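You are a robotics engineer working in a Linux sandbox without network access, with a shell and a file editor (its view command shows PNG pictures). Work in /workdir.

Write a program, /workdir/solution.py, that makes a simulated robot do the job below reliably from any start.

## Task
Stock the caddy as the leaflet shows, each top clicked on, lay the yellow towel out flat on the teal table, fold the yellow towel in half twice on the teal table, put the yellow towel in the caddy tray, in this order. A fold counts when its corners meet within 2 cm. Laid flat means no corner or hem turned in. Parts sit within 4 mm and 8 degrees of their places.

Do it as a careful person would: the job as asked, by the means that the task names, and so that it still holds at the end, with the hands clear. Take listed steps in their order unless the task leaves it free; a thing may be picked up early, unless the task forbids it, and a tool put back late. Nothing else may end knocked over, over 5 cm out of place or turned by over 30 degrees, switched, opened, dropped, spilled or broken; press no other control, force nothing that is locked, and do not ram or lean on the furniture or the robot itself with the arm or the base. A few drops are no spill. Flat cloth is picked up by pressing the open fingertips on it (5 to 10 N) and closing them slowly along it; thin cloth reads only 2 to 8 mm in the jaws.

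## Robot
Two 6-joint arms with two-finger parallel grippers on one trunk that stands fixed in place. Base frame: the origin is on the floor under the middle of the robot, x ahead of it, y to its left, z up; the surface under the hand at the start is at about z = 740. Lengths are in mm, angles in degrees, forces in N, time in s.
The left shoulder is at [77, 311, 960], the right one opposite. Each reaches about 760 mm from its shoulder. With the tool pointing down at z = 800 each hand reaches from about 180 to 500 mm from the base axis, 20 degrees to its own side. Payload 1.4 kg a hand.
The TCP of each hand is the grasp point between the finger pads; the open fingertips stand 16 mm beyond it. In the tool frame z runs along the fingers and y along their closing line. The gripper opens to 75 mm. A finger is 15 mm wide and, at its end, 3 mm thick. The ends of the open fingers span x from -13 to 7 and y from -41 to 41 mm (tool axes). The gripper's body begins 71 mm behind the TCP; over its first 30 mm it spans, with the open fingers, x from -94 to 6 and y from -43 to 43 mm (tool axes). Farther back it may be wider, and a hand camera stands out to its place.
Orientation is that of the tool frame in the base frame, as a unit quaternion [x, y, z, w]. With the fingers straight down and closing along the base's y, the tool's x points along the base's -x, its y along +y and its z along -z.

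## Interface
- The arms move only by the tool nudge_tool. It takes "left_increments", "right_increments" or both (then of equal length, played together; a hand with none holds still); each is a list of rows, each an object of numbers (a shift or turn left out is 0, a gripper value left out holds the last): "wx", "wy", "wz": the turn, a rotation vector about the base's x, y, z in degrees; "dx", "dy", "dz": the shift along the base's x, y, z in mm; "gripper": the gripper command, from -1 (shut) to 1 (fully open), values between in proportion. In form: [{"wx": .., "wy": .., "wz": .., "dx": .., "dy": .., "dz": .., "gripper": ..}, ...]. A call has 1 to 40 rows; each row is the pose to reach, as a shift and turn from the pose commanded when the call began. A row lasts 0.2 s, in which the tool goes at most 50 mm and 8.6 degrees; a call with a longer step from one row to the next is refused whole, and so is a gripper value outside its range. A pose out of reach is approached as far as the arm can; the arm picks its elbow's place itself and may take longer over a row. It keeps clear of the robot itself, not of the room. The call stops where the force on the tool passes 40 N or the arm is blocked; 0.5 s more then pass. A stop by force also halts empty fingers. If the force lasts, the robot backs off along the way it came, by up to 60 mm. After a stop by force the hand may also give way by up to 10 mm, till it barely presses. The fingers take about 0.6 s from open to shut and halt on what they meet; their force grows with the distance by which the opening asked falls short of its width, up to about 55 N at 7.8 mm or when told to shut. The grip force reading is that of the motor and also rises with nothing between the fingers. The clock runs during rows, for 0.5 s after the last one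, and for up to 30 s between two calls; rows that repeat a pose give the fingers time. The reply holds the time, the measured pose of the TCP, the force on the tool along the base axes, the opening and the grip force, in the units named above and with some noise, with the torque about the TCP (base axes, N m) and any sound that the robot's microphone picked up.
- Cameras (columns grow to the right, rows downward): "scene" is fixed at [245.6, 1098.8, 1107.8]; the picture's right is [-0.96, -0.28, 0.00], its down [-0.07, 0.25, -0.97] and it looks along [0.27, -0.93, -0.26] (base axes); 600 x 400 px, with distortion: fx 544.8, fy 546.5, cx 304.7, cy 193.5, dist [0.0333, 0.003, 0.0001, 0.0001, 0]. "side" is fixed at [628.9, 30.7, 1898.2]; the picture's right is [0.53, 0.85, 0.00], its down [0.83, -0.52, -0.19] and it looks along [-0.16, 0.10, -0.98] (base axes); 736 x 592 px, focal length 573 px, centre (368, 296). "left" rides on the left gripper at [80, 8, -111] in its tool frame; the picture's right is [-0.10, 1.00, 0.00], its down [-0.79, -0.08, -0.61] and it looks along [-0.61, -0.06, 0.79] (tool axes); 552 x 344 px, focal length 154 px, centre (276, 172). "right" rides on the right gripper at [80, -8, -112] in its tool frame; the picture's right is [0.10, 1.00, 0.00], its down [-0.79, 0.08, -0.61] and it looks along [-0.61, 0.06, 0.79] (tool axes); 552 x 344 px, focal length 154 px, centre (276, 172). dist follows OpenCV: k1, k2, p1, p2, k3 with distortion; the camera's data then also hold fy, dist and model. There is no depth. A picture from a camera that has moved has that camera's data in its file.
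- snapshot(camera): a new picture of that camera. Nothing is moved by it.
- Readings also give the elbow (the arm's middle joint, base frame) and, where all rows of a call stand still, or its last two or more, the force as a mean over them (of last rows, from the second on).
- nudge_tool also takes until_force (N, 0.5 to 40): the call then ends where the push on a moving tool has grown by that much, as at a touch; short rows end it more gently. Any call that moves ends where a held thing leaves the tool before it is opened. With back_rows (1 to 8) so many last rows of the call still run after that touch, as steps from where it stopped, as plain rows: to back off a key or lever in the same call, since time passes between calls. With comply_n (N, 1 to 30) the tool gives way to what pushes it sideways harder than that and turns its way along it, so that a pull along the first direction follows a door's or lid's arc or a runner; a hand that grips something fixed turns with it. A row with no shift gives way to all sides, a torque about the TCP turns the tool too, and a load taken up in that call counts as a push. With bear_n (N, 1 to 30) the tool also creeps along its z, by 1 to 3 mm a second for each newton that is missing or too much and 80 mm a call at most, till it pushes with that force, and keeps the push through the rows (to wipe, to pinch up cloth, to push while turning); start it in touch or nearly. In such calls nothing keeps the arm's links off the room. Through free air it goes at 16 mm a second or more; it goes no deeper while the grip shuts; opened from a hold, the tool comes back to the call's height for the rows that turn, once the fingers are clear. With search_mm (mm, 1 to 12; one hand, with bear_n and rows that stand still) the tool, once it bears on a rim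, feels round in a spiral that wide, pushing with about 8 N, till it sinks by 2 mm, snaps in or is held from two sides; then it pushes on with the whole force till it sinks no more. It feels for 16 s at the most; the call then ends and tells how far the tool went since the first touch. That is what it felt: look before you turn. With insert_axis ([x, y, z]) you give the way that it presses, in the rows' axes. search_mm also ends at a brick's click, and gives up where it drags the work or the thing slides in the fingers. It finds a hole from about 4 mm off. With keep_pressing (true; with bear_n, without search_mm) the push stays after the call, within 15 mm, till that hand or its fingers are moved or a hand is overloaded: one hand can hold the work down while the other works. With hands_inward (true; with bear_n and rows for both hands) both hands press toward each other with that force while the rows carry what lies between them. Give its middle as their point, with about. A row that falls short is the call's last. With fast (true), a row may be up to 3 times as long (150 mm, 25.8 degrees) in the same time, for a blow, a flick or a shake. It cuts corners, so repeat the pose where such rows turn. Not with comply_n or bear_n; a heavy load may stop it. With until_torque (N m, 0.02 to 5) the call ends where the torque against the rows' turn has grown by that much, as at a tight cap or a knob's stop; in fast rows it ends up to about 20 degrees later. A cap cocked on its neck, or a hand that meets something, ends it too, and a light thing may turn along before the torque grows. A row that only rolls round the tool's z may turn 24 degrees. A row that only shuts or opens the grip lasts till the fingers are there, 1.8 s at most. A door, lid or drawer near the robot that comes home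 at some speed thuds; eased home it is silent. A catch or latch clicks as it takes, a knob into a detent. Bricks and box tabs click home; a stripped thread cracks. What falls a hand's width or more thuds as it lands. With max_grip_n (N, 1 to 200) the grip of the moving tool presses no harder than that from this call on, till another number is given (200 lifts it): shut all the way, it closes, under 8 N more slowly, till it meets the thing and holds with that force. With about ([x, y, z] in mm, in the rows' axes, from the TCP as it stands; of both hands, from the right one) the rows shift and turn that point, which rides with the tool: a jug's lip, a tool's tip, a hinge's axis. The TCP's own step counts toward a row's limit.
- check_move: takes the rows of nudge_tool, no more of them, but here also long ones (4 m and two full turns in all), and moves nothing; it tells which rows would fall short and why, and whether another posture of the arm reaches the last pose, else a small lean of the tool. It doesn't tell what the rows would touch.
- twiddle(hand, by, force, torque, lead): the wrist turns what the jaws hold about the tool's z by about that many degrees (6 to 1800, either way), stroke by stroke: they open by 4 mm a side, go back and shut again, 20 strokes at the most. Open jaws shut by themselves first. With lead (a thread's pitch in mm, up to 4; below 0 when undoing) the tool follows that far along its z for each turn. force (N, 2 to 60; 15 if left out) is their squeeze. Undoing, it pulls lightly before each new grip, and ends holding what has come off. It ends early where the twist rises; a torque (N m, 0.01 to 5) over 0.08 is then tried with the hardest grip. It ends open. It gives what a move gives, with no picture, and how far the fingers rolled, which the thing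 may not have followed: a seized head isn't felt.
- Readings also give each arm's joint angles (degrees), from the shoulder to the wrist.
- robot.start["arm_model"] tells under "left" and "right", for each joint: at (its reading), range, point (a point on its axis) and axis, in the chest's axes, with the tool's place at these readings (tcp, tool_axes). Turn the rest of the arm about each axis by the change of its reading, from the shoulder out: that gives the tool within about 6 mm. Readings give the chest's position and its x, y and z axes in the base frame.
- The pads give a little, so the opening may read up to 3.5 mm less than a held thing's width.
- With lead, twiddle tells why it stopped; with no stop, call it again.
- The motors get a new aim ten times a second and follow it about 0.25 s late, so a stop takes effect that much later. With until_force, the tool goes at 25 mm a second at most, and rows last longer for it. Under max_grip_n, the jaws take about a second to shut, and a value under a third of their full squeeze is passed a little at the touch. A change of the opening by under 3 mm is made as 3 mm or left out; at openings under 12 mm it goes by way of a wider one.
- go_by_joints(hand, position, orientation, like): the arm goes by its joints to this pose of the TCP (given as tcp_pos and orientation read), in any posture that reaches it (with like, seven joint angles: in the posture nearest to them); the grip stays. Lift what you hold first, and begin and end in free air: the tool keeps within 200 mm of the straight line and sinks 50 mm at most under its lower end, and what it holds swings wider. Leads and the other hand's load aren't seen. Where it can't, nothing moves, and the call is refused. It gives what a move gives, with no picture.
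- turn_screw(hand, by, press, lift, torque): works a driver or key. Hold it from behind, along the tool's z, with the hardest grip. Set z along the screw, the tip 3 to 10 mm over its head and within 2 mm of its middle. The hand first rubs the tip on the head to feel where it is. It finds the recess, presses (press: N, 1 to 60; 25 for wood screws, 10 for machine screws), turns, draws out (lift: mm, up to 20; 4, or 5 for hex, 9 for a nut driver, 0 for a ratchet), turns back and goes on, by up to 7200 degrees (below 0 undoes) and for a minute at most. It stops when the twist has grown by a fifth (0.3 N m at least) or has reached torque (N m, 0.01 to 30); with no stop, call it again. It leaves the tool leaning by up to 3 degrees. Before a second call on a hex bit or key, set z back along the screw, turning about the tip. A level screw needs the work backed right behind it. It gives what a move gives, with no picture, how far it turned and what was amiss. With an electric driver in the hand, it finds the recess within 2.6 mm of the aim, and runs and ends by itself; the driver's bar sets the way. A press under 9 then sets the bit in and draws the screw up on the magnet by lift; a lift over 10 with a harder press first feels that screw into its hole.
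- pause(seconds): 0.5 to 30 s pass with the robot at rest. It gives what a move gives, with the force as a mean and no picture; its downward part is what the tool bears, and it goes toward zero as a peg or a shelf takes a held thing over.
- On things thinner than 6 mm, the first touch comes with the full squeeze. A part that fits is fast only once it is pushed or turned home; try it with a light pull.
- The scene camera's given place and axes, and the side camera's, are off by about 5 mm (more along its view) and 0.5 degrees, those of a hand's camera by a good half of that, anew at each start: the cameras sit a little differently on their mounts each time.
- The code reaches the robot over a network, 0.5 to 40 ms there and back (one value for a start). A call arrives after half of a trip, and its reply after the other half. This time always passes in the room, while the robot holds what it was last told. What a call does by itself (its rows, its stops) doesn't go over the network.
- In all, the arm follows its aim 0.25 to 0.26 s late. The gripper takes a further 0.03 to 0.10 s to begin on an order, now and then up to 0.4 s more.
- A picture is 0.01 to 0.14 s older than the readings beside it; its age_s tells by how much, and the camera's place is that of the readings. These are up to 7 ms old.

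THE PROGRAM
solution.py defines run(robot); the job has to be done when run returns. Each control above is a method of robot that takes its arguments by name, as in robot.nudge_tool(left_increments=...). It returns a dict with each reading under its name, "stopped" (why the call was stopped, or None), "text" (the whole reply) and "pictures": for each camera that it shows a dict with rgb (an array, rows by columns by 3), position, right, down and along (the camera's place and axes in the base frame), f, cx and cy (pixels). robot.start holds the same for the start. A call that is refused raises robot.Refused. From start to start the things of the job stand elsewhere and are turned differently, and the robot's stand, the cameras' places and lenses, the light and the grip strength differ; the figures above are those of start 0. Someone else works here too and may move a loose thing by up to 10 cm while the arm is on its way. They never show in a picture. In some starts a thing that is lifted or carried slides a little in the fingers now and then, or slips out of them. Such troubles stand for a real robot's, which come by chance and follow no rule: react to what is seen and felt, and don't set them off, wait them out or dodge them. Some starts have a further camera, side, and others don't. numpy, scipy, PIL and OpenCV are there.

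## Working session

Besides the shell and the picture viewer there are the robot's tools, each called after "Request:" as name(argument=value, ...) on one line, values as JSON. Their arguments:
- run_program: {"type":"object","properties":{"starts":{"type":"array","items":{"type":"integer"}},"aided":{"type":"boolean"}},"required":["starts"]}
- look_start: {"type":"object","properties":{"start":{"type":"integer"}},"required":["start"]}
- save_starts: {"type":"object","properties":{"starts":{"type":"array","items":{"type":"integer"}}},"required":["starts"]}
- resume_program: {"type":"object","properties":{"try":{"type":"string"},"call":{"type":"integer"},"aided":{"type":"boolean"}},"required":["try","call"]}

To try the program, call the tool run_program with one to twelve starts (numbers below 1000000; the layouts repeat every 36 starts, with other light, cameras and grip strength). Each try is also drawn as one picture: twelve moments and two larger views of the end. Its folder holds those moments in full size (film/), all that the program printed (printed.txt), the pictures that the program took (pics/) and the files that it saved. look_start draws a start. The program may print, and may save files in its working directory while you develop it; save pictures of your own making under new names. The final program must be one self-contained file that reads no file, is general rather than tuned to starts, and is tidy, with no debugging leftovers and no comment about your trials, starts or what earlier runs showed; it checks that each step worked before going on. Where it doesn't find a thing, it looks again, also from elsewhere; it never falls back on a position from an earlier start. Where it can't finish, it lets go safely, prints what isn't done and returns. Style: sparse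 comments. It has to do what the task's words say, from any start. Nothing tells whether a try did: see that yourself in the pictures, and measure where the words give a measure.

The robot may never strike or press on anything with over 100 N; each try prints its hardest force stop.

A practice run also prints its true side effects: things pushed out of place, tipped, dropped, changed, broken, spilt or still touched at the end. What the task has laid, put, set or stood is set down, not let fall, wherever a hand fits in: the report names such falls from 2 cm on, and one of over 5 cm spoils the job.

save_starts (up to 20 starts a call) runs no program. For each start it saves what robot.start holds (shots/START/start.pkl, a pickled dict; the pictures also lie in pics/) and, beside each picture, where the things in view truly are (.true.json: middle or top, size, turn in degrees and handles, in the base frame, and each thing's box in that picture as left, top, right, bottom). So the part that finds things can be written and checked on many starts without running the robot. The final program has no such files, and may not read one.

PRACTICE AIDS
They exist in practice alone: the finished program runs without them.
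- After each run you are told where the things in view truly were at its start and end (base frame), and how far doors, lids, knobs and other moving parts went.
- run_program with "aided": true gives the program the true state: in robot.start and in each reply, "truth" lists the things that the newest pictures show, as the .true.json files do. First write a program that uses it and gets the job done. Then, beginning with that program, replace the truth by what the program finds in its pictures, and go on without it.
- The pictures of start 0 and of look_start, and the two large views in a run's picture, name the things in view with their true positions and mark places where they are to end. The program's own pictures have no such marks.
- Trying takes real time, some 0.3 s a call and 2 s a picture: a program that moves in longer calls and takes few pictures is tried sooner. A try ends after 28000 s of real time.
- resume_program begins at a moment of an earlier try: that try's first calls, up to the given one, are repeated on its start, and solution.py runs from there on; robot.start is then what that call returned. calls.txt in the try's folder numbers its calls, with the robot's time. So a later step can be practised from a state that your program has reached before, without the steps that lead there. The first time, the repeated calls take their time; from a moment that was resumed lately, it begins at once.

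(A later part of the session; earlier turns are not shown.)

```bash
cd /workdir; cat src/e_motion.py; cat src/f_look.py
```

```text
def clearance(poses, opening, obstacles, held=None, table=True):
    points = hand_points(opening)
    if held:
        points = np.vstack([points, held.kind.clouds[0][::3] @ held.axes.T + held.origin])
    points = np.array([p + points @ R.T for p, R in poses])
    wrist = points[:, (hand_points(opening)[:, 2] < -30).nonzero()[0], 2].min() - TABLE
    return min([wrist] * table + [obstacle.gap(points).min() for obstacle in obstacles])


def apart(first, second):
    return norm(first[:, None] - second, axis=2).min()


def glide(start, end, count):
    """Even steps from one (place, attitude, opening) to another."""
    swing = turn_of(end[1] @ start[1].T)
    return [(start[0] + t * (end[0] - start[0]), turn(t * swing) @ start[1], start[2] + t * (end[2] - start[2]))
            for t in np.linspace(0, 1, count + 1)[1:]]


def rows_for(start, end, pace):
    return max(norm(end[0] - start[0]) / pace, np.degrees(norm(turn_of(end[1] @ start[1].T))) / 8, 1)


class Step:
    """A pose to go to, the opening to have there and the force to push with; pace is in mm a row."""

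    def __init__(self, p, R, opening=None, force=None, pace=45.0, rows=1):
        self.p, self.R, self.opening = np.array(p, float), R, opening
        self.force, self.pace, self.rows = force, pace, rows


class Arm:
    def __init__(self, rig, side):
        self.rig, self.side = rig, side
        self.sign = 1 if side == "left" else -1
        self.model = Model(rig.robot.start, side)
        self.aim = self.model.chain(self.q)[:2]
        self.asked, self.held = OPEN, None

    @property
    def q(self):
        """The joint readings, sharpened by the finer reading of the tool's place."""
        q = np.radians(self.rig.readings[self.side + "_joint angles"])[Model.JOINTS]
        got, _, points, axes = self.model.chain(q)
        J = np.cross(axes, got - points)
        return q + J @ np.linalg.solve(J.T @ J + 4e4 * np.eye(3), self.rig.readings[self.side + "_tcp_pos"] - got)

    @property
    def width(self):
        return self.rig.readings[self.side + "_grip_width"]

    @property
    def force(self):
        return np.array(self.rig.readings[self.side + "_contact_force"])

    def pose(self):
        return self.model.tool(self.q)

    def radial(self, xy):
        return bearing(np.asarray(xy)[:2] - self.model.base[:2])

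    def trust_readings(self):
        """Counts the next move from where the hand is, so that it makes up for the joints' lag."""
        self.aim = self.model.chain(self.q)[:2]

    def move(self, *steps, **options):
        return self.rig.move({self: steps}, **options)

    def arc(self, start, end, count=None):
        """Poses from one to another, swinging round the arm's base."""
        base, polar = self.model.base[:2], []
        for p, R in (start, end):
            angle = self.radial(p)
            polar.append((np.array([norm(p[:2] - base), angle, p[2]]), turn(-np.radians(angle) * UP) @ R))
        (a, first), (b, last) = polar
        rolls = [np.radians(wrap(bearing(R[:, 1]) - 90)) for R in (first, last)]
        first, last = turn(-rolls[0] * UP) @ first, turn(-rolls[1] * UP) @ last
        count = count or int(np.ceil(max(norm(end[0] - start[0]) / 85, abs(rolls[1] - rolls[0]) / 0.25, 1)))
        poses = []
        for t in np.linspace(0, 1, count + 1)[1:]:
            radius, angle, z = a + t * (b - a)
            yaw = np.radians(angle) + rolls[0] + t * (rolls[1] - rolls[0])
            poses.append((np.r_[base + radius * heading(angle), z],
                          turn(yaw * UP) @ turn(t * turn_of(last @ first.T)) @ first))
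        return poses

    def within_reach(self, p, R, pull=0.0, bend=35.0):
        inward = -np.r_[heading(self.radial(p)), 0]
        pull = min(pull, max(norm((p - self.model.base)[:2]) - 260, 0))
        for shift in (0, 15, 30, 50, 75, 100, 140, -20, -40):
            if self.model.reaches(p + (pull + shift) * inward, R, bend):
                return p + (pull + shift) * inward
        return None

    def swung(self, R, xy, degrees):
        """The attitude with its fingers swung away from the arm's base."""
        return swung(R, heading(self.radial(xy)), degrees)

    def raised(self, p, R, height, pull):
        for frame, degrees in itertools.product((R, attitude(bearing(R[:, 1]) - 90)), (0, 15, 30)):
            frame = self.swung(frame, p, degrees)
            place = self.within_reach(np.r_[p[:2], height], frame, pull)
            if place is not None:
                return place, frame
        return None

    def route(self, p, R, obstacles, opening=None):
        """Steps up, over and down to a pose, as low as the obstacles allow."""
        start, options = self.pose(), []
        width = self.width if self.held else max(self.width, opening or 0)
        for pull, rise in [(pull, rise) for pull in (0, 70, 140) for rise in (0, 20, 40, 65, 95, 130)]:
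            height = max(start[0][2], p[2]) + rise
            ends = [self.raised(*pose, height, pull) for pose in (start, (p, R))]
            if None in ends:
                continue
            poses = [ends[0], *self.arc(*ends), (p, R)]
            dense = [ends[0], *self.arc(*ends, 4 * len(poses)), *((at, R) for at in line(ends[1][0], p, 5)[1:3])]
            room = min(clearance(dense, width, obstacles, self.held), 14)
            options.append((room - 0.01 * len(options), poses))
            if room == 14:
                break
        room, poses = max(options, key=lambda option: option[0], default=(-1, None))
        note("route room", room, len(options)) if room < 13 else None  #dev
        if room < min(clearance([start], width, obstacles, self.held) - 8, 0) or poses is None:
            raise Failure("no free way for the %s hand" % self.side)
        if norm(poses[0][0] - start[0]) < 1 and np.allclose(poses[0][1], start[1]):
            poses = poses[1:]
        if len(poses) > 1 and norm(poses[-2][0] - p) < 1 and np.allclose(poses[-2][1], R):
            poses = poses[:-1]
        pace = 35 if self.held else 45
        return [Step(*pose, None if k == 0 and len(poses) > 1 else opening, pace=pace) for k, pose in enumerate(poses)]

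    def settle(self, p, R, within=1.0, tries=2):
        for _ in range(tries):
            at, frame = self.pose()
            if norm(at - p) < within and norm(turn_of(R @ frame.T)) < 0.01:
                break
            self.trust_readings()
            self.move(Step(p, R))

    def snap(self):
        if self.q[2] < np.radians(50):
            self.rig.call("pause", seconds=1.5)
        picture = self.rig.call("snapshot", camera=self.side)["pictures"][self.side]
        return View(self.model, self.q, self.width, picture)


class Rig:
    def __init__(self, robot):
        self.robot, self.readings, self.heard = robot, dict(robot.start), ""
        self.left, self.right = self.arms = [Arm(self, "left"), Arm(self, "right")]

    def call(self, name, **arguments):
        reply = getattr(self.robot, name)(**arguments)
        self.readings.update(reply)
        self.heard += str(reply.get("heard", ""))
        return reply

    def move(self, plans, rest=1, **options):
        """Plays the arms' steps side by side. Returns why it stopped short, or None."""
        tracks = {arm: [(*arm.aim, arm.asked)] for arm in plans}
        for steps in zip(*plans.values()):
            legs = [(track[-1], (*arm.model.command(step.p, step.R, step.force),
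                                 track[-1][2] if step.opening is None else step.opening))
                    for (arm, track), step in zip(tracks.items(), steps)]
            count = np.ceil(max(max(rows_for(*leg, step.pace), step.rows) for step, leg in zip(steps, legs)))
            for track, leg in zip(tracks.values(), legs):
                track += glide(*leg, int(count))
        return self.play({arm: arm.model.attainable(track[1:]) for arm, track in tracks.items()}, rest, options)

    def play(self, tracks, rest, options):
        tracks, setbacks = {arm: track + track[-1:] * rest for arm, track in tracks.items()}, 0
        while any(tracks.values()):
            chunks = {arm: [(*arm.aim, arm.asked)] for arm in tracks}
            for items in zip(*tracks.values()):
                count = np.ceil(max(rows_for(chunk[-1], item, 48) - 0.01 for chunk, item in zip(chunks.values(), items)))
                for chunk, item in zip(chunks.values(), items):
                    chunk += glide(chunk[-1], item, int(count))
            rows = {arm.side + "_increments": [self.row(arm, *item) for item in chunk[1:41]] for arm, chunk in chunks.items()}
            reply = self.call("nudge_tool", **rows, **options)
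            short = dict(re.findall(r"(left|right) hand out of reach.*?row (\d+)", reply["text"]))
            played = min(map(int, short.values()), default=40)
            for arm, chunk in chunks.items():
                p, R, arm.asked = chunk[:played + 1][-1]
                arm.aim, tracks[arm] = (p, R), chunk[played + 1:][2 * len(short):] or chunk[played + 1:][-1:]
                if arm.side in short or reply["stopped"]:
                    arm.trust_readings()
            setbacks += bool(short)
            note("short", [l[60:] for l in reply["text"].splitlines() if "out of reach" in l]) if short else None  #dev
            if reply["stopped"] or setbacks > 4:
                note("stopped:", reply["stopped"])  #dev
                return reply["stopped"] or "out of reach"
        return None

    @staticmethod
    def row(arm, p, R, opening):
        values = [*(p - arm.aim[0]), *np.degrees(turn_of(R @ arm.aim[1].T)), np.clip(2 * opening / OPEN - 1, -1, 1)]
        return dict(zip(("dx", "dy", "dz", "wx", "wy", "wz", "gripper"), map(float, values)))

    def swing(self, goals, opening=None):
        """Takes hands that are clear of the table's things to their poses."""
        starts = {arm: arm.pose() for arm in goals}
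        count = max(len(arm.arc(starts[arm], goal)) for arm, goal in goals.items())
        for arm in goals:
            arm.trust_readings()
        return self.move({arm: [Step(p, R, opening) for p, R in arm.arc(starts[arm], goal, count)]
                          for arm, goal in goals.items()})


class Cell:
    """The robot and what it knows: looking, finding things and getting about."""

    # x, y, height, yaw, tilt and lean of the left hand and of the right hand.
    SURVEY = [((310, 300, 250, 0, 0, 0), (320, -290, 250, 0, 0, 0)),
              ((350, 390, 200, -45, 0, 15), (330, -80, 220, 60, 15, 0)),
              ((390, 270, 160, 70, 0, -25), (450, -60, 190, 20, 25, 5)),
              ((320, 190, 160, 25, -8, 10), (290, -130, 170, 105, 0, -15)),
              ((490, 130, 200, -15, 28, 0), (420, -230, 170, -50, -5, 25)),
              ((420, -10, 190, -45, 22, 0), (270, -380, 200, 50, 0, 0)),
              ((270, 130, 180, -95, -5, 10), (500, -300, 220, 30, 25, -15))]

    def __init__(self, robot):
        self.rig = Rig(robot)
        self.left, self.right = self.arms = self.rig.arms
        self.scene = Scene(arm.model for arm in self.arms)

    def other(self, arm):
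        return self.right if arm is self.left else self.left

    def survey(self):
        views = {arm: [View(arm.model, arm.q, arm.width, self.rig.robot.start["pictures"][arm.side])]
                 for arm in self.arms}
        for poses in self.SURVEY:
            self.rig.swing({arm: (at_height(pose, pose[2]), attitude(*pose[3:])) for arm, pose in zip(self.arms, poses)})
            for arm in self.arms:
                views[arm].append(arm.snap())
        scene, every = self.scene, views[self.left] + views[self.right]
        scene.caddy = Caddy.search(views[self.left]) or Caddy.search(every, range(-40, 50, 10))
        if scene.caddy is None:
            raise Failure("the caddy is not in sight")
        rim = scene.caddy.world(rings([(150, 25)]))
        for arm in self.arms:
            fit_fingers(views[arm])
            for view in sorted(views[arm], key=lambda view: -view.sees(rim).sum() / norm(view.p - rim.mean(0))):
                view.place()
                scene.add(view)
            for view in views[arm]:
                view.place()
                view.mask_hand()
            scene.find_table([view for view in every if view.marks])
        scene.leaflet, scene.towel = Leaflet.search(every), Heap.search(every)
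        for name in KINDS:
            self.spot(name, every, self.table_grid())
        for view in every:
            scene.register(view)
        scene.views = [view for view in every if view.marks]
        scene.kept = len(scene.views)
        scene.adjust(3)
        for view in every:
            view.forget()
        self.report("survey")  #dev

    def near_edge(self):
        edge = self.scene.edges.get("near")
        return edge.xy[0] if edge else self.scene.caddy.xy[0] - Caddy.HALF[0]

    def table_grid(self, around=None, reach=170):
        left = self.scene.edges["left"].xy[1] if "left" in self.scene.edges else 650.0
        low, high = np.array([self.near_edge(), -650.0]), np.array([self.near_edge() + 640, min(left, 650)])
        if around is not None:
            low, high = np.maximum(low, around - reach), np.minimum(high, around + reach)
        return Grid(low, high, 3)

    def only(self, name, views):
        """The views, blind where the other parts are."""
        clouds = [cloud for part in self.scene.parts.values() if part.name != name for cloud in part.clouds()]
        return [view.without(clouds) for view in views]

    def spot(self, name, views, grid):
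        scene = self.scene
        part = Part.search(name, self.only(name, views), grid, scene.obstacles(scene.parts.get(name), scene.towel, Trunk))
        if part:
            scene.parts[name] = part
        return part

    def look(self, arm):
        view = arm.snap()
        self.take_in(arm, view)
        return view

    def take_in(self, arm, view):
        clear = view.clear.copy()
        if arm.held:
            arm.held.cover(view, view.clear, 0, 3)
        self.scene.add(view)
        view.clear = clear

    def go(self, arm, p, R, opening=None, but=()):
        if norm((self.other(arm).pose()[0] - p)[:2]) < 400 or (self.other(arm).pose()[0][1] - p[1]) * arm.sign > -300:
            self.park(self.other(arm))
        arm.trust_readings()
        return arm.move(*arm.route(p, R, self.scene.obstacles(*but), opening))

    def routes(self, goals):
        """Routes of equal length for the hands, and how near they come to each other."""
        routes = {arm: arm.route(*goal, self.scene.obstacles(), OPEN) for arm, goal in goals.items()}
        count = max(map(len, routes.values()))
        routes = {arm: steps + steps[-1:] * (count - len(steps)) for arm, steps in routes.items()}
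        bodies = [[arm.model.body(step.p, step.R) for step in routes[arm]] if arm in routes
                  else [arm.model.body(*arm.pose())] * count for arm in self.arms]
        return routes, min(map(apart, *bodies))

    def go_together(self, goals):
        routes, room = self.routes(goals)
        if room < 25 + 35 * (len(goals) == 1):
            for arm in self.arms:
                self.park(arm)
            routes = self.routes(goals)[0]
        for arm in goals:
            arm.trust_readings()
        return self.rig.move(routes)

    def park(self, arm):
        p, R = at_height((250, 430 * arm.sign), 200), attitude(20 * arm.sign)
        if norm(arm.pose()[0] - p) > 30:
            arm.trust_readings()
            arm.move(*arm.route(p, R, self.scene.obstacles()))

    def vantage(self, arm, xy, distance, turned=0.0):
        """A free pose from which the arm's camera has the place in sight."""
        yaw = arm.radial(xy) + turned
        for tilt in (0, 10, 20, 30, 40, 50):
            R = attitude(yaw, tilt)
            p = at_height(xy, 0) - distance * R[:, 2]
            p[2] = max(p[2], TABLE + 135)
            if arm.model.reaches(p, R, 48) and clearance([(p, R)], OPEN, self.scene.obstacles()) > 15:
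                return p, R
        return None

    def nearest_arm(self, xy):
        return min(self.arms, key=lambda arm: norm(xy - arm.model.base[:2]))

    def seek(self, name):
        """Looks for a part round the place where it was last seen, and then all over the table."""
        old = self.scene.parts.get(name)
        last = self.scene.caddy.xy - [0, 280] if old is None else old.xy
        views = []
        for shift in ((0, 0), (-90, -110), (110, 100), (110, -110), (-90, 110), (40, -300), (240, 0), (-40, 330)):
            xy = np.maximum(last + shift, [self.near_edge() + 70, -600])
            arm = self.nearest_arm(xy)
            pose = self.vantage(arm, xy, 190)
            if pose:
                self.go(arm, *pose, OPEN)
                views.append(self.look(arm))
                part = self.spot(name, views, self.table_grid()) or self.spot(name, views[-1:], self.table_grid())
                if part:
                    return part
        return self.seek_fallen(name, views, self.table_grid(last, 320))

    def seek_fallen(self, name, views, grid):
        """Looks from several sides at the places that have most of the part's shade."""
        scene = self.scene
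        shade = grid.average(self.only(name, views), lambda view: view.shade(KINDS[name].side[0]), 30, 0.05)[0]
        score = mean_under(shade, disc(5)) * (scene.leaflet.gap(grid.points(0)) > 0 if scene.leaflet else 1)
        for _ in range(2):
            xy, views = grid.best(score)[0], []
            arm = self.nearest_arm(xy)
            for turned, shift in ((-60, -50), (0, 0), (60, 50)):
                pose = self.vantage(arm, xy - shift * heading(arm.radial(xy) + 90), 150, turned)
                if pose and not self.go(arm, *pose, OPEN):
                    views.append(self.look(arm))
            part = len(views) > 1 and Part.fallen(name, self.only(name, views), xy, scene.caddy)
            note("fallen at", xy, len(views), DEV.get('truth', {}).get(NAMES[name]))  #dev
            if part:
                scene.parts[name] = part
                return part
            score[norm(grid.xy - xy, axis=2) < 60] = 0
        raise Failure("the %s is not to be found" % name)

    def check_caddy(self, arm, view):
        """Whether the caddy is where it was; if not, finds it again."""
        view = view.without([cloud for part in self.scene.parts.values() for cloud in part.clouds()])
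        if arm.held:
            arm.held.cover(view, view.clear, 0, 3)
        hits, count = support(view, Landmark.match(self.scene.caddy, view, 3), 1.5)
        note("caddy support", hits, count)  #dev
        if count < 12 or hits > 0.35 * count:
            return True
        self.seek_caddy(arm)
        return False

    def recheck_caddy(self, view):
        """Finds the caddy in a view that doesn't show it where it was."""
        if all(mark[0] is not self.scene.caddy for mark in view.marks):
            note("caddy not marked")  #dev
            self.find_caddy([view])

    def find_caddy(self, views):
        scene, old = self.scene, self.scene.caddy
        caddy = Caddy.search(views, np.degrees(old.pose[2]) + np.arange(-30, 31, 3)) if views else None
        if caddy:
            caddy.filled, scene.caddy = old.filled, caddy
            caddy.refine(views)
            for part in scene.parts.values():
                if part.foot > 0:
                    part.pose[:2] = caddy.world(old.local(part.origin))[:2]
        return caddy

    def seek_caddy(self, arm):
        views = []
        for shift, turned in (((-30, -40), 0), ((-60, 60), -25), ((0, -140), 30)):
            pose = self.vantage(arm, self.scene.caddy.xy + shift, 240, turned)
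            if pose:
                self.go(arm, *pose)
                views.append(arm.snap())
        if not self.find_caddy(views):
            raise Failure("the caddy is not to be found")
        for view in views:
            self.take_in(arm, view)

    def withdraw(self):
        """Sets down what a hand still holds, and takes the hands clear."""
        for arm in self.arms:
            if arm.held or arm.asked < 20:
                p, R = arm.pose()
                arm.trust_readings()
                arm.move(Step(*tip_pose(p + tip_of(R), 0, R), pace=5), until_force=12)
                (p, R), arm.held = arm.pose(), None
                arm.move(Step(p, R, min(arm.width + 20, OPEN), rows=4), Step(p + 80 * UP, R, pace=15))
            self.park(arm)
```

```bash
cd /workdir; cat src/a_base.py; cat src/c_scene.py
```

```text
"""Stock the caddy, lay the towel flat, fold it twice and put it in the tray.

The hand cameras first calibrate both arms against the caddy and the table. All places are
in that calibrated frame (mm), with the table's top at z = TABLE.
"""
import copy
import itertools
import re

import cv2
import numpy as np

TABLE = 740.0
TIP = 16.0
OPEN = 75.0
UP = np.array([0.0, 0.0, 1.0])
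DOWN = np.diag([-1.0, 1.0, -1.0])
norm = np.linalg.norm


class Failure(Exception):
    pass


def turn(vector):
    return cv2.Rodrigues(np.asarray(vector, float))[0]


def turn_of(rotation):
    return cv2.Rodrigues(np.ascontiguousarray(rotation))[0].ravel()


def unit(vector):
    return vector / (norm(vector, axis=-1, keepdims=True) + 1e-12)


def cross(a, b):
    return a[..., 0] * b[..., 1] - a[..., 1] * b[..., 0]


def heading(degrees):
    return np.array([np.cos(np.radians(degrees)), np.sin(np.radians(degrees))])


def bearing(vector):
    return float(np.degrees(np.arctan2(vector[1], vector[0])))


def wrap(degrees, period=360.0):
    return (degrees + period / 2) % period - period / 2


def at_height(xy, height):
    return np.array([xy[0], xy[1], TABLE + height])


def attitude(yaw, tilt=0.0, lean=0.0):
    """The tool with its back toward yaw, its fingers swung that way by tilt and leftward by lean."""
    yaw, tilt, lean = np.radians([yaw, tilt, lean])
    return turn([0, 0, yaw]) @ turn([0, -tilt, 0]) @ turn([lean, 0, 0]) @ DOWN


def swung(R, way, degrees):
    """The attitude with its fingers swung that way."""
    return turn(np.radians(degrees) * np.array([way[1], -way[0], 0])) @ R


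def rings(profile, count=40):
    angles = np.linspace(0, 2 * np.pi, count, endpoint=False)
    return np.vstack([np.c_[r * np.cos(angles), r * np.sin(angles), np.full(count, z)] for r, z in profile])


def line(a, b, count, margin=0.0):
    return np.asarray(a, float) + np.linspace(margin, 1 - margin, count)[:, None] * np.subtract(b, a)


def hand_points(opening):
    """Points on the fingers, the gripper's body, the wrist and the camera, in the tool frame."""
    points = []
    for z, front, thick in ((16, -8, 3), (7, -15, 5), (-4, -22, 7), (-14, -31, 10), (-24, -40, 14), (-39, -62, 20),
                            (-50, -92, 25), (-66, -92, 25)):
        points += [(x, side * (opening / 2 + y), z) for x in np.linspace(front, 5, 2 + (5 - front) // 14)
                   for y in (0, thick) for side in (-1, 1)]
    points += [(x, y, z) for x in np.linspace(-94, 6, 7) for y in np.linspace(-45, 45, 6) for z in (-66, -90)]
    points += [(x, y, z) for x in (40, 72, 88, 104) for y in (-20, 0, 20) for z in (-102, -118, -134)]
    return np.vstack([points, rings([(32, -115), (32, -140), (32, -165)], 10) - [44, 0, 0],
                      rings([(50, -180), (50, -220)], 12) - [65, 0, 0]])


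class Model:
    """An arm's kinematics, with the errors of its joint readings, its camera mount and its base."""

    JOINTS = [0, 1, 3, 4, 5, 6]
    # Joint offsets, mount shift, mount turn, base shift, base tilt, sag of four joints per N m.
    MEAN = np.r_[np.zeros(16), np.radians([-0.9, 0.04, 0.0, 0.35, 0.6])]
    SPREAD = np.r_[np.radians([0.5, 0.7, 0.7, 3, 3, 3]), 3.5, 3, 3.5, np.radians([0.35] * 3), 12, 4, 4,
                   np.radians([0.25, 0.4, 0.04, 0.04, 0.3, 0.4])]
    PLAY = np.radians([0.1, 0.05, 0.05, 0.07, 0.07, 0.07])
    MASSES = np.array([1.4, 1.0, 0.4, 0.4, 0.9])
    STIFFNESS = np.array([78.0, 78.0, 78.0, 11.0, 10.0, 10.0])

    def __init__(self, start, side):
        told, chest = start["arm_model"][side], np.array(start["chest position"]).round()
        self.zero = np.radians(told["at"])[self.JOINTS]
        self.limits = np.radians(np.add(told["range"], [3, -3]))[self.JOINTS].T
        self.points = np.array(told["point"])[self.JOINTS] + chest
        self.axes = unit(np.array(told["axis"])[self.JOINTS])
        self.tcp = np.array(told["tcp"]) + chest
        self.frame = turn(turn_of(np.array(told["tool_axes"]).T))
        self.base = self.points[0]
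        picture = start["pictures"][side]
        p, R = self.chain(np.radians(start[side + "_joint angles"])[self.JOINTS])[:2]
        self.mount = (picture["position"] - p) @ R
        self.mount_axes = R.T @ turn(turn_of(np.column_stack([picture[k] for k in ("right", "down", "along")])))
        self.errors = self.MEAN.copy()
        self.fingers = None

    def chain(self, q):
        R, t, points, axes = np.eye(3), np.zeros(3), [], []
        for point, axis, angle in zip(self.points, self.axes, q - self.zero):
            points.append(R @ point + t)
            axes.append(R @ axis)
            step = turn(axis * angle)
            t, R = t + R @ (point - step @ point), R @ step
        return R @ self.tcp + t, R @ self.frame, np.array(points), np.array(axes)

    def load(self, q):
        p, R, points, axes = self.chain(q)
        centres = np.vstack([(points[1:4] + points[2:5]) / 2, points[5], p + R @ [-35, 0, -100]])
        arms = [self.MASSES[j - 1:] @ (centres[j - 1:] - points[j]) for j in range(1, 5)]
        return 9.81e-3 * (np.cross(arms, -UP) * axes[1:5]).sum(1)

    def offsets(self, q):
        return self.errors[:6] + np.r_[0, self.errors[17:] * self.load(q), 0]

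    def tool(self, q):
        p, R = self.chain(q + self.offsets(q))[:2]
        tilt = turn([*self.errors[15:17], 0])
        return self.base + self.errors[12:15] + tilt @ (p - self.base), tilt @ R

    def eye(self):
        """The camera's place and axes in the tool frame."""
        return self.mount + self.errors[6:9], turn(self.errors[9:12]) @ self.mount_axes

    def camera(self, q):
        """The camera's pose, and how its shift and turn follow from the errors."""
        (p, R), (shift, axes) = self.tool(q), self.eye()
        place = p + R @ shift
        read, frame, points, spins = self.chain(q + self.errors[:6])
        joints = np.r_[np.cross(spins, read + frame @ shift - points).T, spins.T]
        slope = np.zeros((6, len(self.errors)))
        slope[:, :6], slope[:, 17:] = joints, joints[:, 1:5] * self.load(q)
        slope[:3, 6:9], slope[3:, 9:12], slope[:3, 12:15] = R, R, np.eye(3)
        slope[:, 15:17] = np.r_[np.cross(np.eye(3)[:2], place - self.base).T, np.eye(3)[:, :2]]
        return place, R @ axes, slope

    def solve(self, p, R, limits, q=None):
        """Joint angles for a pose, and by how much they miss it. At a joint's end the attitude gives way first."""
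        if q is None:
            radial, way = bearing(p - self.base), self.axes[0, 2]
            swing = np.degrees(np.arctan2(R[:2, 2] @ heading(radial), -R[2, 2]))
            q = np.radians([way * radial, 50, 90, 50 - swing, 90, way * wrap(radial + 90 - bearing(R[:, 1]))])
        for _ in range(40):
            q = np.clip(q, *limits)
            got, frame, points, axes = self.chain(q)
            miss = np.r_[p - got, 200 * turn_of(R @ frame.T)]
            J = np.r_[np.cross(axes, got - points).T, 200 * axes.T]
            step = np.linalg.solve(J.T @ J + 25 * np.eye(6), J.T @ miss)
            stuck = np.where(step < 0, q <= limits[0], q >= limits[1])
            if stuck.any():
                weights = np.repeat([1, 0.2], 3)
                J = J * weights[:, None] * ~stuck
                step = np.linalg.solve(J.T @ J + 25 * np.eye(6), J.T @ (weights * miss))
            if norm(step) < 1e-4:
                break
            q = q + step * min(1, 0.4 / np.abs(step).max())
        return np.clip(q, *limits), norm(miss)

    def joints(self, p, R):
        """The joint readings that bring the tool to this pose, and by how much they miss it."""
        tilt = turn([*self.errors[15:17], 0])
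        q, miss = self.solve(self.base + tilt.T @ (p - self.base - self.errors[12:15]), tilt.T @ R,
                             self.limits + self.errors[:6])
        return q - self.offsets(q - self.errors[:6]), miss

    def attainable(self, track):
        """The commanded (place, attitude, opening) items, kept within the joints' ranges."""
        q, items = None, []
        for p, R, opening in track:
            q, miss = self.solve(p, R, self.limits, q)
            items.append((p, R, opening) if miss < 0.5 else (*self.chain(q)[:2], opening))
        return items

    def bend(self, p, R):
        """The elbow's angle at this pose, or 0 where it is out of reach. A stretched arm shakes and reads badly."""
        q, miss = self.joints(p, R)
        return np.degrees(q[2]) * (miss < 0.5)

    def reaches(self, p, R, bend=25.0):
        return self.bend(p, R) > bend

    def body(self, p, R):
        """Points on the hand and on the forearm at this pose."""
        elbow, wrist = self.chain(self.joints(p, R)[0])[2][2:4]
        around = rings([(70, 0), (45, 55), (45, -55)], 8)
        return np.vstack([p + hand_points(50) @ R.T, (line(elbow, wrist, 6)[:, None] + around).reshape(-1, 3)])

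    def command(self, p, R, force=None):
        """The pose to ask for, so that the soft joints rest at (p, R) and push with that force."""
        q = self.joints(p, R)[0]
        if force is not None:
            got, _, points, axes = self.chain(q)
            q = q + 1e-3 * np.cross(axes, got - points) @ force / self.STIFFNESS
        return self.chain(q)[:2]


TOWARD_TEAL = np.array([-1.0, 0.5, 0.5])


class Landmark:
    """Something at rest on the table, with a place (x, y, yaw) that the pictures refine."""

    SPREAD = np.array([40.0, 40.0, 1e-4])

    def __init__(self, xy, yaw=0.0):
        self.pose = np.array([xy[0], xy[1], yaw], float)
        self.first = self.pose.copy()

    @property
    def xy(self):
        return self.pose[:2].copy()

    def world(self, local):
        return np.asarray(local, float) @ turn([0, 0, self.pose[2]]).T + at_height(self.pose, 0)

    def local(self, points):
        return (points - at_height(self.pose, 0)) @ turn([0, 0, self.pose[2]])

    def slope(self, points, gradient):
        return np.c_[gradient[:, :2], (gradient * np.cross(UP, points - at_height(self.pose, 0))).sum(1)]

    def border(self, view):
        """Points, tangents and trust along the thing's border with the teal top."""
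        return np.zeros((0, 3)), np.zeros((0, 3)), np.zeros(0)

    def match(self, view, span):
        """Model points in sight, their normals, the edges found there and the trust in each."""
        points, tangents, trust = self.border(view)
        seen = view.sees(points)
        points, trust, (at, normals) = points[seen], trust[seen], view.across(points[seen], tangents[seen])
        found, size = find_edges(view.rgb, at, normals, span, TOWARD_TEAL)
        good = (size > 8) & (sample(view.teal, found + 2.5 * normals) > 0.5)
        good &= sample(view.clear, found - 3 * normals) > 0.9
        return points, normals, found, trust * good * self.accepts(view, found - 2 * normals)

    def accepts(self, view, inside):
        return sample(view.teal, inside) < 0.5


class TableEdge(Landmark):
    def __init__(self, xy, outward, length):
        super().__init__(xy)
        self.outward, self.length = np.array([*outward, 0.0]), length

    def border(self, view):
        along = np.cross(self.outward, UP)
        points = self.world(line(-along * self.length / 2, along * self.length / 2, int(self.length / 20)))
        above = (self.world(np.zeros(3)) - view.p) @ self.outward > 15
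        points = points[above & (norm(points - view.p, axis=1) < 750)]
        return points, np.tile(along, (len(points), 1)), np.full(len(points), 0.5)


class Caddy(Landmark):
    SPREAD = np.array([40.0, 40.0, np.radians(3)])
    HALF = np.array([113.0, 148.0])
    WALL, BLOCK, FLOOR = 28.5, 23.7, 8.0
    TRAY = (0, 35, FLOOR)
    WELLS = {"bottle": (72, -113, 20.8), "applicator": (0, -113, 24.8), "tin": (-72, -113, 26.8)}

    def __init__(self, xy, yaw=0.0):
        super().__init__(xy, yaw)
        self.filled = set()

    def well(self, name):
        return self.world([*self.WELLS[name][:2], self.BLOCK])

    def border(self, view):
        (x, y), eye, pieces = self.HALF, self.local(view.p)[:2], []
        for a, b, top in (((x, y), (-x, y), self.WALL), ((-x, y), (-x, -72), self.WALL),
                          ((-x, -84), (-x, -y), self.BLOCK), ((-x, -y), (x, -y), self.BLOCK),
                          ((x, -y), (x, -84), self.BLOCK), ((x, -72), (x, y), self.WALL)):
            along, count = unit(np.subtract(b, a)), int(norm(np.subtract(b, a)) / 10)
            height = 0.0 if (eye - a) @ [along[1], -along[0]] > 0 else top
            pieces.append((line((*a, height), (*b, height), count, 0.04), np.tile([*along, 0], (count, 1)),
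                           np.full(count, 1.0 if height else 0.3)))
        points, tangents, trust = (np.concatenate(column) for column in zip(*pieces))
        return self.world(points), tangents @ turn([0, 0, self.pose[2]]).T, trust

    def accepts(self, view, inside):
        return sample(view.wood, inside) > 0.5

    def gap(self, points):
        local = self.local(points)
        block = (np.abs(local) - [*self.HALF, self.BLOCK + 1]).max(-1)
        aside = np.abs(local - self.TRAY)[..., :2].max(-1)
        solid = np.minimum(block, np.maximum(aside - 113, local[..., 2] - self.WALL - 1.5))
        return np.maximum(solid, np.minimum(102 - aside, local[..., 2] - self.FLOOR))

    def match(self, view, span):
        matches = [super().match(view, span)]
        for name, (_, _, radius) in self.WELLS.items():
            if span <= 3 and name not in self.filled and norm(self.well(name) - view.p) < 420:
                rim = rings([(radius, 0)], 24)
                rim = rim[view.sees(rim + self.well(name))]
                at, normals = view.across(rim + self.well(name), np.cross(UP, rim) / radius)
                found, size = find_edges(view.rgb, at, normals, span, np.full(3, 1 / 3))
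                good = (size > 8) & (sample(view.wood, found + 2 * normals) > 0.5)
                matches.append((rim + self.well(name), normals, found, 1.0 * good))
        return tuple(np.concatenate(column) for column in zip(*matches))

    def refine(self, views):
        for span in (8, 6, 4, 3, 2):
            H, g = np.diag([0.01, 0.01, 10.0]), np.zeros(3)
            for view in views:
                match = self.match(view, span)
                miss, weight, gradient, _ = equations(view, *match, 0.3 * span)
                J = self.slope(match[0], gradient)
                H, g = H + J.T @ (J * weight[:, None]), g + J.T @ (weight * miss)
            self.pose -= np.linalg.solve(H, g)
        self.first = self.pose.copy()

    @classmethod
    def search(cls, views, yaws=(0,)):
        grid = Grid((120, -400), (800, 800), 4)
        wood, teal = (grid.average(views, pick, 22)[0] for pick in (lambda v: v.wood, lambda v: v.teal))
        patch, found = grid.patch(220), []
        for yaw in yaws:
            beyond = (np.abs(patch @ np.array([heading(yaw), heading(yaw + 90)]).T) - cls.HALF).max(2)
            score = mean_under(wood - teal, beyond < 0) + 0.5 * mean_under(teal - wood, (beyond >= 0) & (beyond < 30))
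            found.append((*grid.best(score), yaw))
        xy, score, yaw = max(found, key=lambda item: item[1])
        return cls(xy, np.radians(yaw)) if score > 0.25 else None


def support(view, match, within=1.2):
    """How many of a match's points lie on an edge, and how many were in sight."""
    points, normals, found, trust = match
    miss = np.abs(((view.project(points) - found) * normals).sum(1))
    return int(((trust > 0) & (miss < within)).sum()), len(points)


def equations(view, points, normals, found, trust, scale=0.6):
    miss = ((view.project(points) - found) * normals).sum(1)
    gradient = view.gradient(points, normals)
    by_camera = np.c_[-gradient, np.cross(gradient, points - view.p)]
    return miss, trust / (scale ** 2 + miss ** 2), gradient, by_camera


class Scene:
    """What is known of the table, kept in step with the arms' calibration by a bundle adjustment."""

    def __init__(self, models):
        self.models, self.views, self.kept = list(models), [], 0
        self.caddy, self.edges, self.parts = None, {}, {}
        self.leaflet, self.towel = None, None
        self.columns, self.covariance = {}, None
        self.random = np.random.default_rng(0)

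    def landmarks(self):
        return [self.caddy, *self.edges.values(), *(part for part in self.parts.values() if part.foot == 0)]

    def obstacles(self, *but):
        things = [Trunk, self.caddy, self.leaflet, self.towel, *self.parts.values()]
        return [thing for thing in things if thing is not None and thing not in but]

    def doubt(self, view):
        """The covariance of the view's pose against the caddy."""
        if self.covariance is None:
            spread = view.slope * view.model.SPREAD
            return spread @ spread.T + np.diag([20.0, 20.0, 0, 0, 0, 0]) ** 2 + view.slack
        anchor = self.caddy if self.caddy in self.columns else self.views[0].marks[0][0]
        J = np.zeros((6, len(self.covariance)))
        J[:, self.columns[view.model]] = view.slope
        J[:2, self.columns[anchor]] = -np.eye(3)[:2]
        return J @ self.covariance @ J.T + view.slack

    def scatter(self, view, doubt):
        """Tries many poses for a view whose pose is still far off, and keeps the best."""
        points, tangents, _ = (np.concatenate(c) for c in zip(*(m.border(view) for m in self.landmarks())))
        seen = view.sees(points)
        if seen.sum() < 15:
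            return
        normals, offsets = view.across(points[seen], tangents[seen])[1], points[seen] - view.p
        root, mean, spread = np.linalg.cholesky(doubt), np.zeros(6), 1.3 * np.eye(6)
        for sigma in (5, 4, 3, 2, 1.5, 1.2):
            teal, draws = blur(view.teal, sigma), mean + self.random.standard_normal((500, 6)) @ spread.T
            moves = draws @ root.T
            frames = np.array([turn(move[3:]) @ view.R for move in moves])
            at = view.pixels((offsets - moves[:, None, :3]) @ frames)
            score = (sample(teal, at + 1.5 * sigma * normals) - sample(teal, at - 1.5 * sigma * normals)).sum(1)
            elite = draws[np.argsort(0.3 * (draws ** 2).sum(1) - score)[:30]]
            mean, spread = elite.mean(0), np.linalg.cholesky(1.5 * np.cov(elite.T) + 1e-3 * np.eye(6))
        view.play = root @ mean
        view.place()

    def register(self, view):
        """Finds the view's pose from the things in it, and leaves out those that aren't where they were."""
        doubt = 2 * self.doubt(view)
        blur_px = view.focal * np.sqrt(np.trace(doubt[3:, 3:]) + np.trace(doubt[:3, :3]) / 300 ** 2)
        if blur_px > 3.5:
            self.scatter(view, doubt)
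        landmarks, firmness = self.landmarks(), np.linalg.inv(doubt)
        for span in (6, 4, 3, 3, 2, 2)[0 if blur_px > 3.5 else 2:]:
            matches = [landmark.match(view, span) for landmark in landmarks]
            joined = [np.concatenate(column) for column in zip(*matches)]
            for _ in range(2):
                miss, weight, _, J = equations(view, *joined, 0.3 * span)
                view.play = view.play - np.linalg.solve(J.T @ (J * weight[:, None]) + firmness,
                                                        J.T @ (weight * miss) + firmness @ view.play)
                view.place()
        view.marks = []
        for landmark, match in zip(landmarks, matches):
            self.mark(view, landmark, match)

    @staticmethod
    def mark(view, landmark, match):
        hits, count = support(view, match)
        if hits >= max(6, 0.4 * count):
            good = match[3] > 0
            view.marks.append((landmark, landmark.local(match[0][good]), *(item[good] for item in match[1:])))

    def add(self, view):
        self.register(view)
        if view.marks:
            self.views.append(view)
            del self.views[self.kept:max(self.kept, len(self.views) - 24)]
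            for old in self.views[:-9] if self.kept else ():
                old.forget()
            self.adjust()

    def adjust(self, rounds=2):
        landmarks = list({id(mark[0]): mark[0] for view in self.views for mark in view.marks}.values())
        blocks = ([(m, "errors", m.MEAN, np.diag(m.SPREAD ** -2.0)) for m in self.models]
                  + [(m, "pose", m.first, np.diag(m.SPREAD ** -2.0)) for m in landmarks]
                  + [(v, "play", np.zeros(6), np.linalg.inv(v.slack)) for v in self.views])
        ends = np.cumsum([len(block[2]) for block in blocks])
        columns = {block[0]: np.arange(end - len(block[2]), end) for block, end in zip(blocks, ends)}
        for _ in range(rounds):
            H, g = np.zeros((ends[-1], ends[-1])), np.zeros(ends[-1])

            def include(where, J, weight, miss):
                H[np.ix_(where, where)] += J.T @ (J * weight[:, None])
                g[where] += J.T @ (weight * miss)

            for owner, name, mean, firmness in blocks:
                H[np.ix_(columns[owner], columns[owner])] += firmness
                g[columns[owner]] += firmness @ (getattr(owner, name) - mean)
            for model in self.models:
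                if model.fingers is not None:
                    shift, axes = model.eye()
                    J = axes.T @ np.c_[-np.eye(3), np.cross(np.eye(3), shift).T]
                    include(columns[model][6:12], J, np.array([4.0, 4.0, 1.0]), -shift @ axes - model.fingers)
            for view in self.views:
                for landmark, local, normals, found, trust in view.marks:
                    points = landmark.world(local)
                    miss, weight, gradient, J = equations(view, points, normals, found, trust)
                    include(np.r_[columns[view.model], columns[landmark], columns[view]],
                            np.c_[J @ view.slope, landmark.slope(points, gradient), J], weight, miss)
            scale = np.diag(H) ** -0.5
            covariance = scale[:, None] * np.linalg.inv(H * np.outer(scale, scale)) * scale
            step = covariance @ g
            for owner, name, _, _ in blocks:
                setattr(owner, name, getattr(owner, name) - step[columns[owner]])
            for view in self.views:
                view.place()
        self.columns, self.covariance = columns, covariance

    def find_table(self, views):
        """The near and the side edges of the teal top."""
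        grid = Grid((40, -1100), (1000, 1100), 3)
        teal, seen = grid.average(views, lambda view: view.teal, 0, 0.02)

        def rise(axis, sign, part):
            inner, outer = np.roll(teal, -4 * sign, axis), np.roll(seen - teal, 4 * sign, axis)
            score = blur((inner * outer * part).sum(1 - axis)[:, None], 1.5)[12:-12, 0]
            return grid.low[axis] + grid.step * (12 + np.argmax(score)), score.max() * grid.step

        near, length = rise(0, 1, grid.xy[..., 0] < self.caddy.xy[0])
        if length > 120:
            self.edges["near"] = TableEdge((near, self.caddy.xy[1] - 300), (-1, 0), 1300)
        for name, sign in (("right", 1), ("left", -1)):
            y, length = rise(1, sign, sign * (self.caddy.xy[1] - grid.xy[..., 1]) > 200)
            if length > 150:
                self.edges[name] = TableEdge((near + 330, y), (0, -sign), 600)
```

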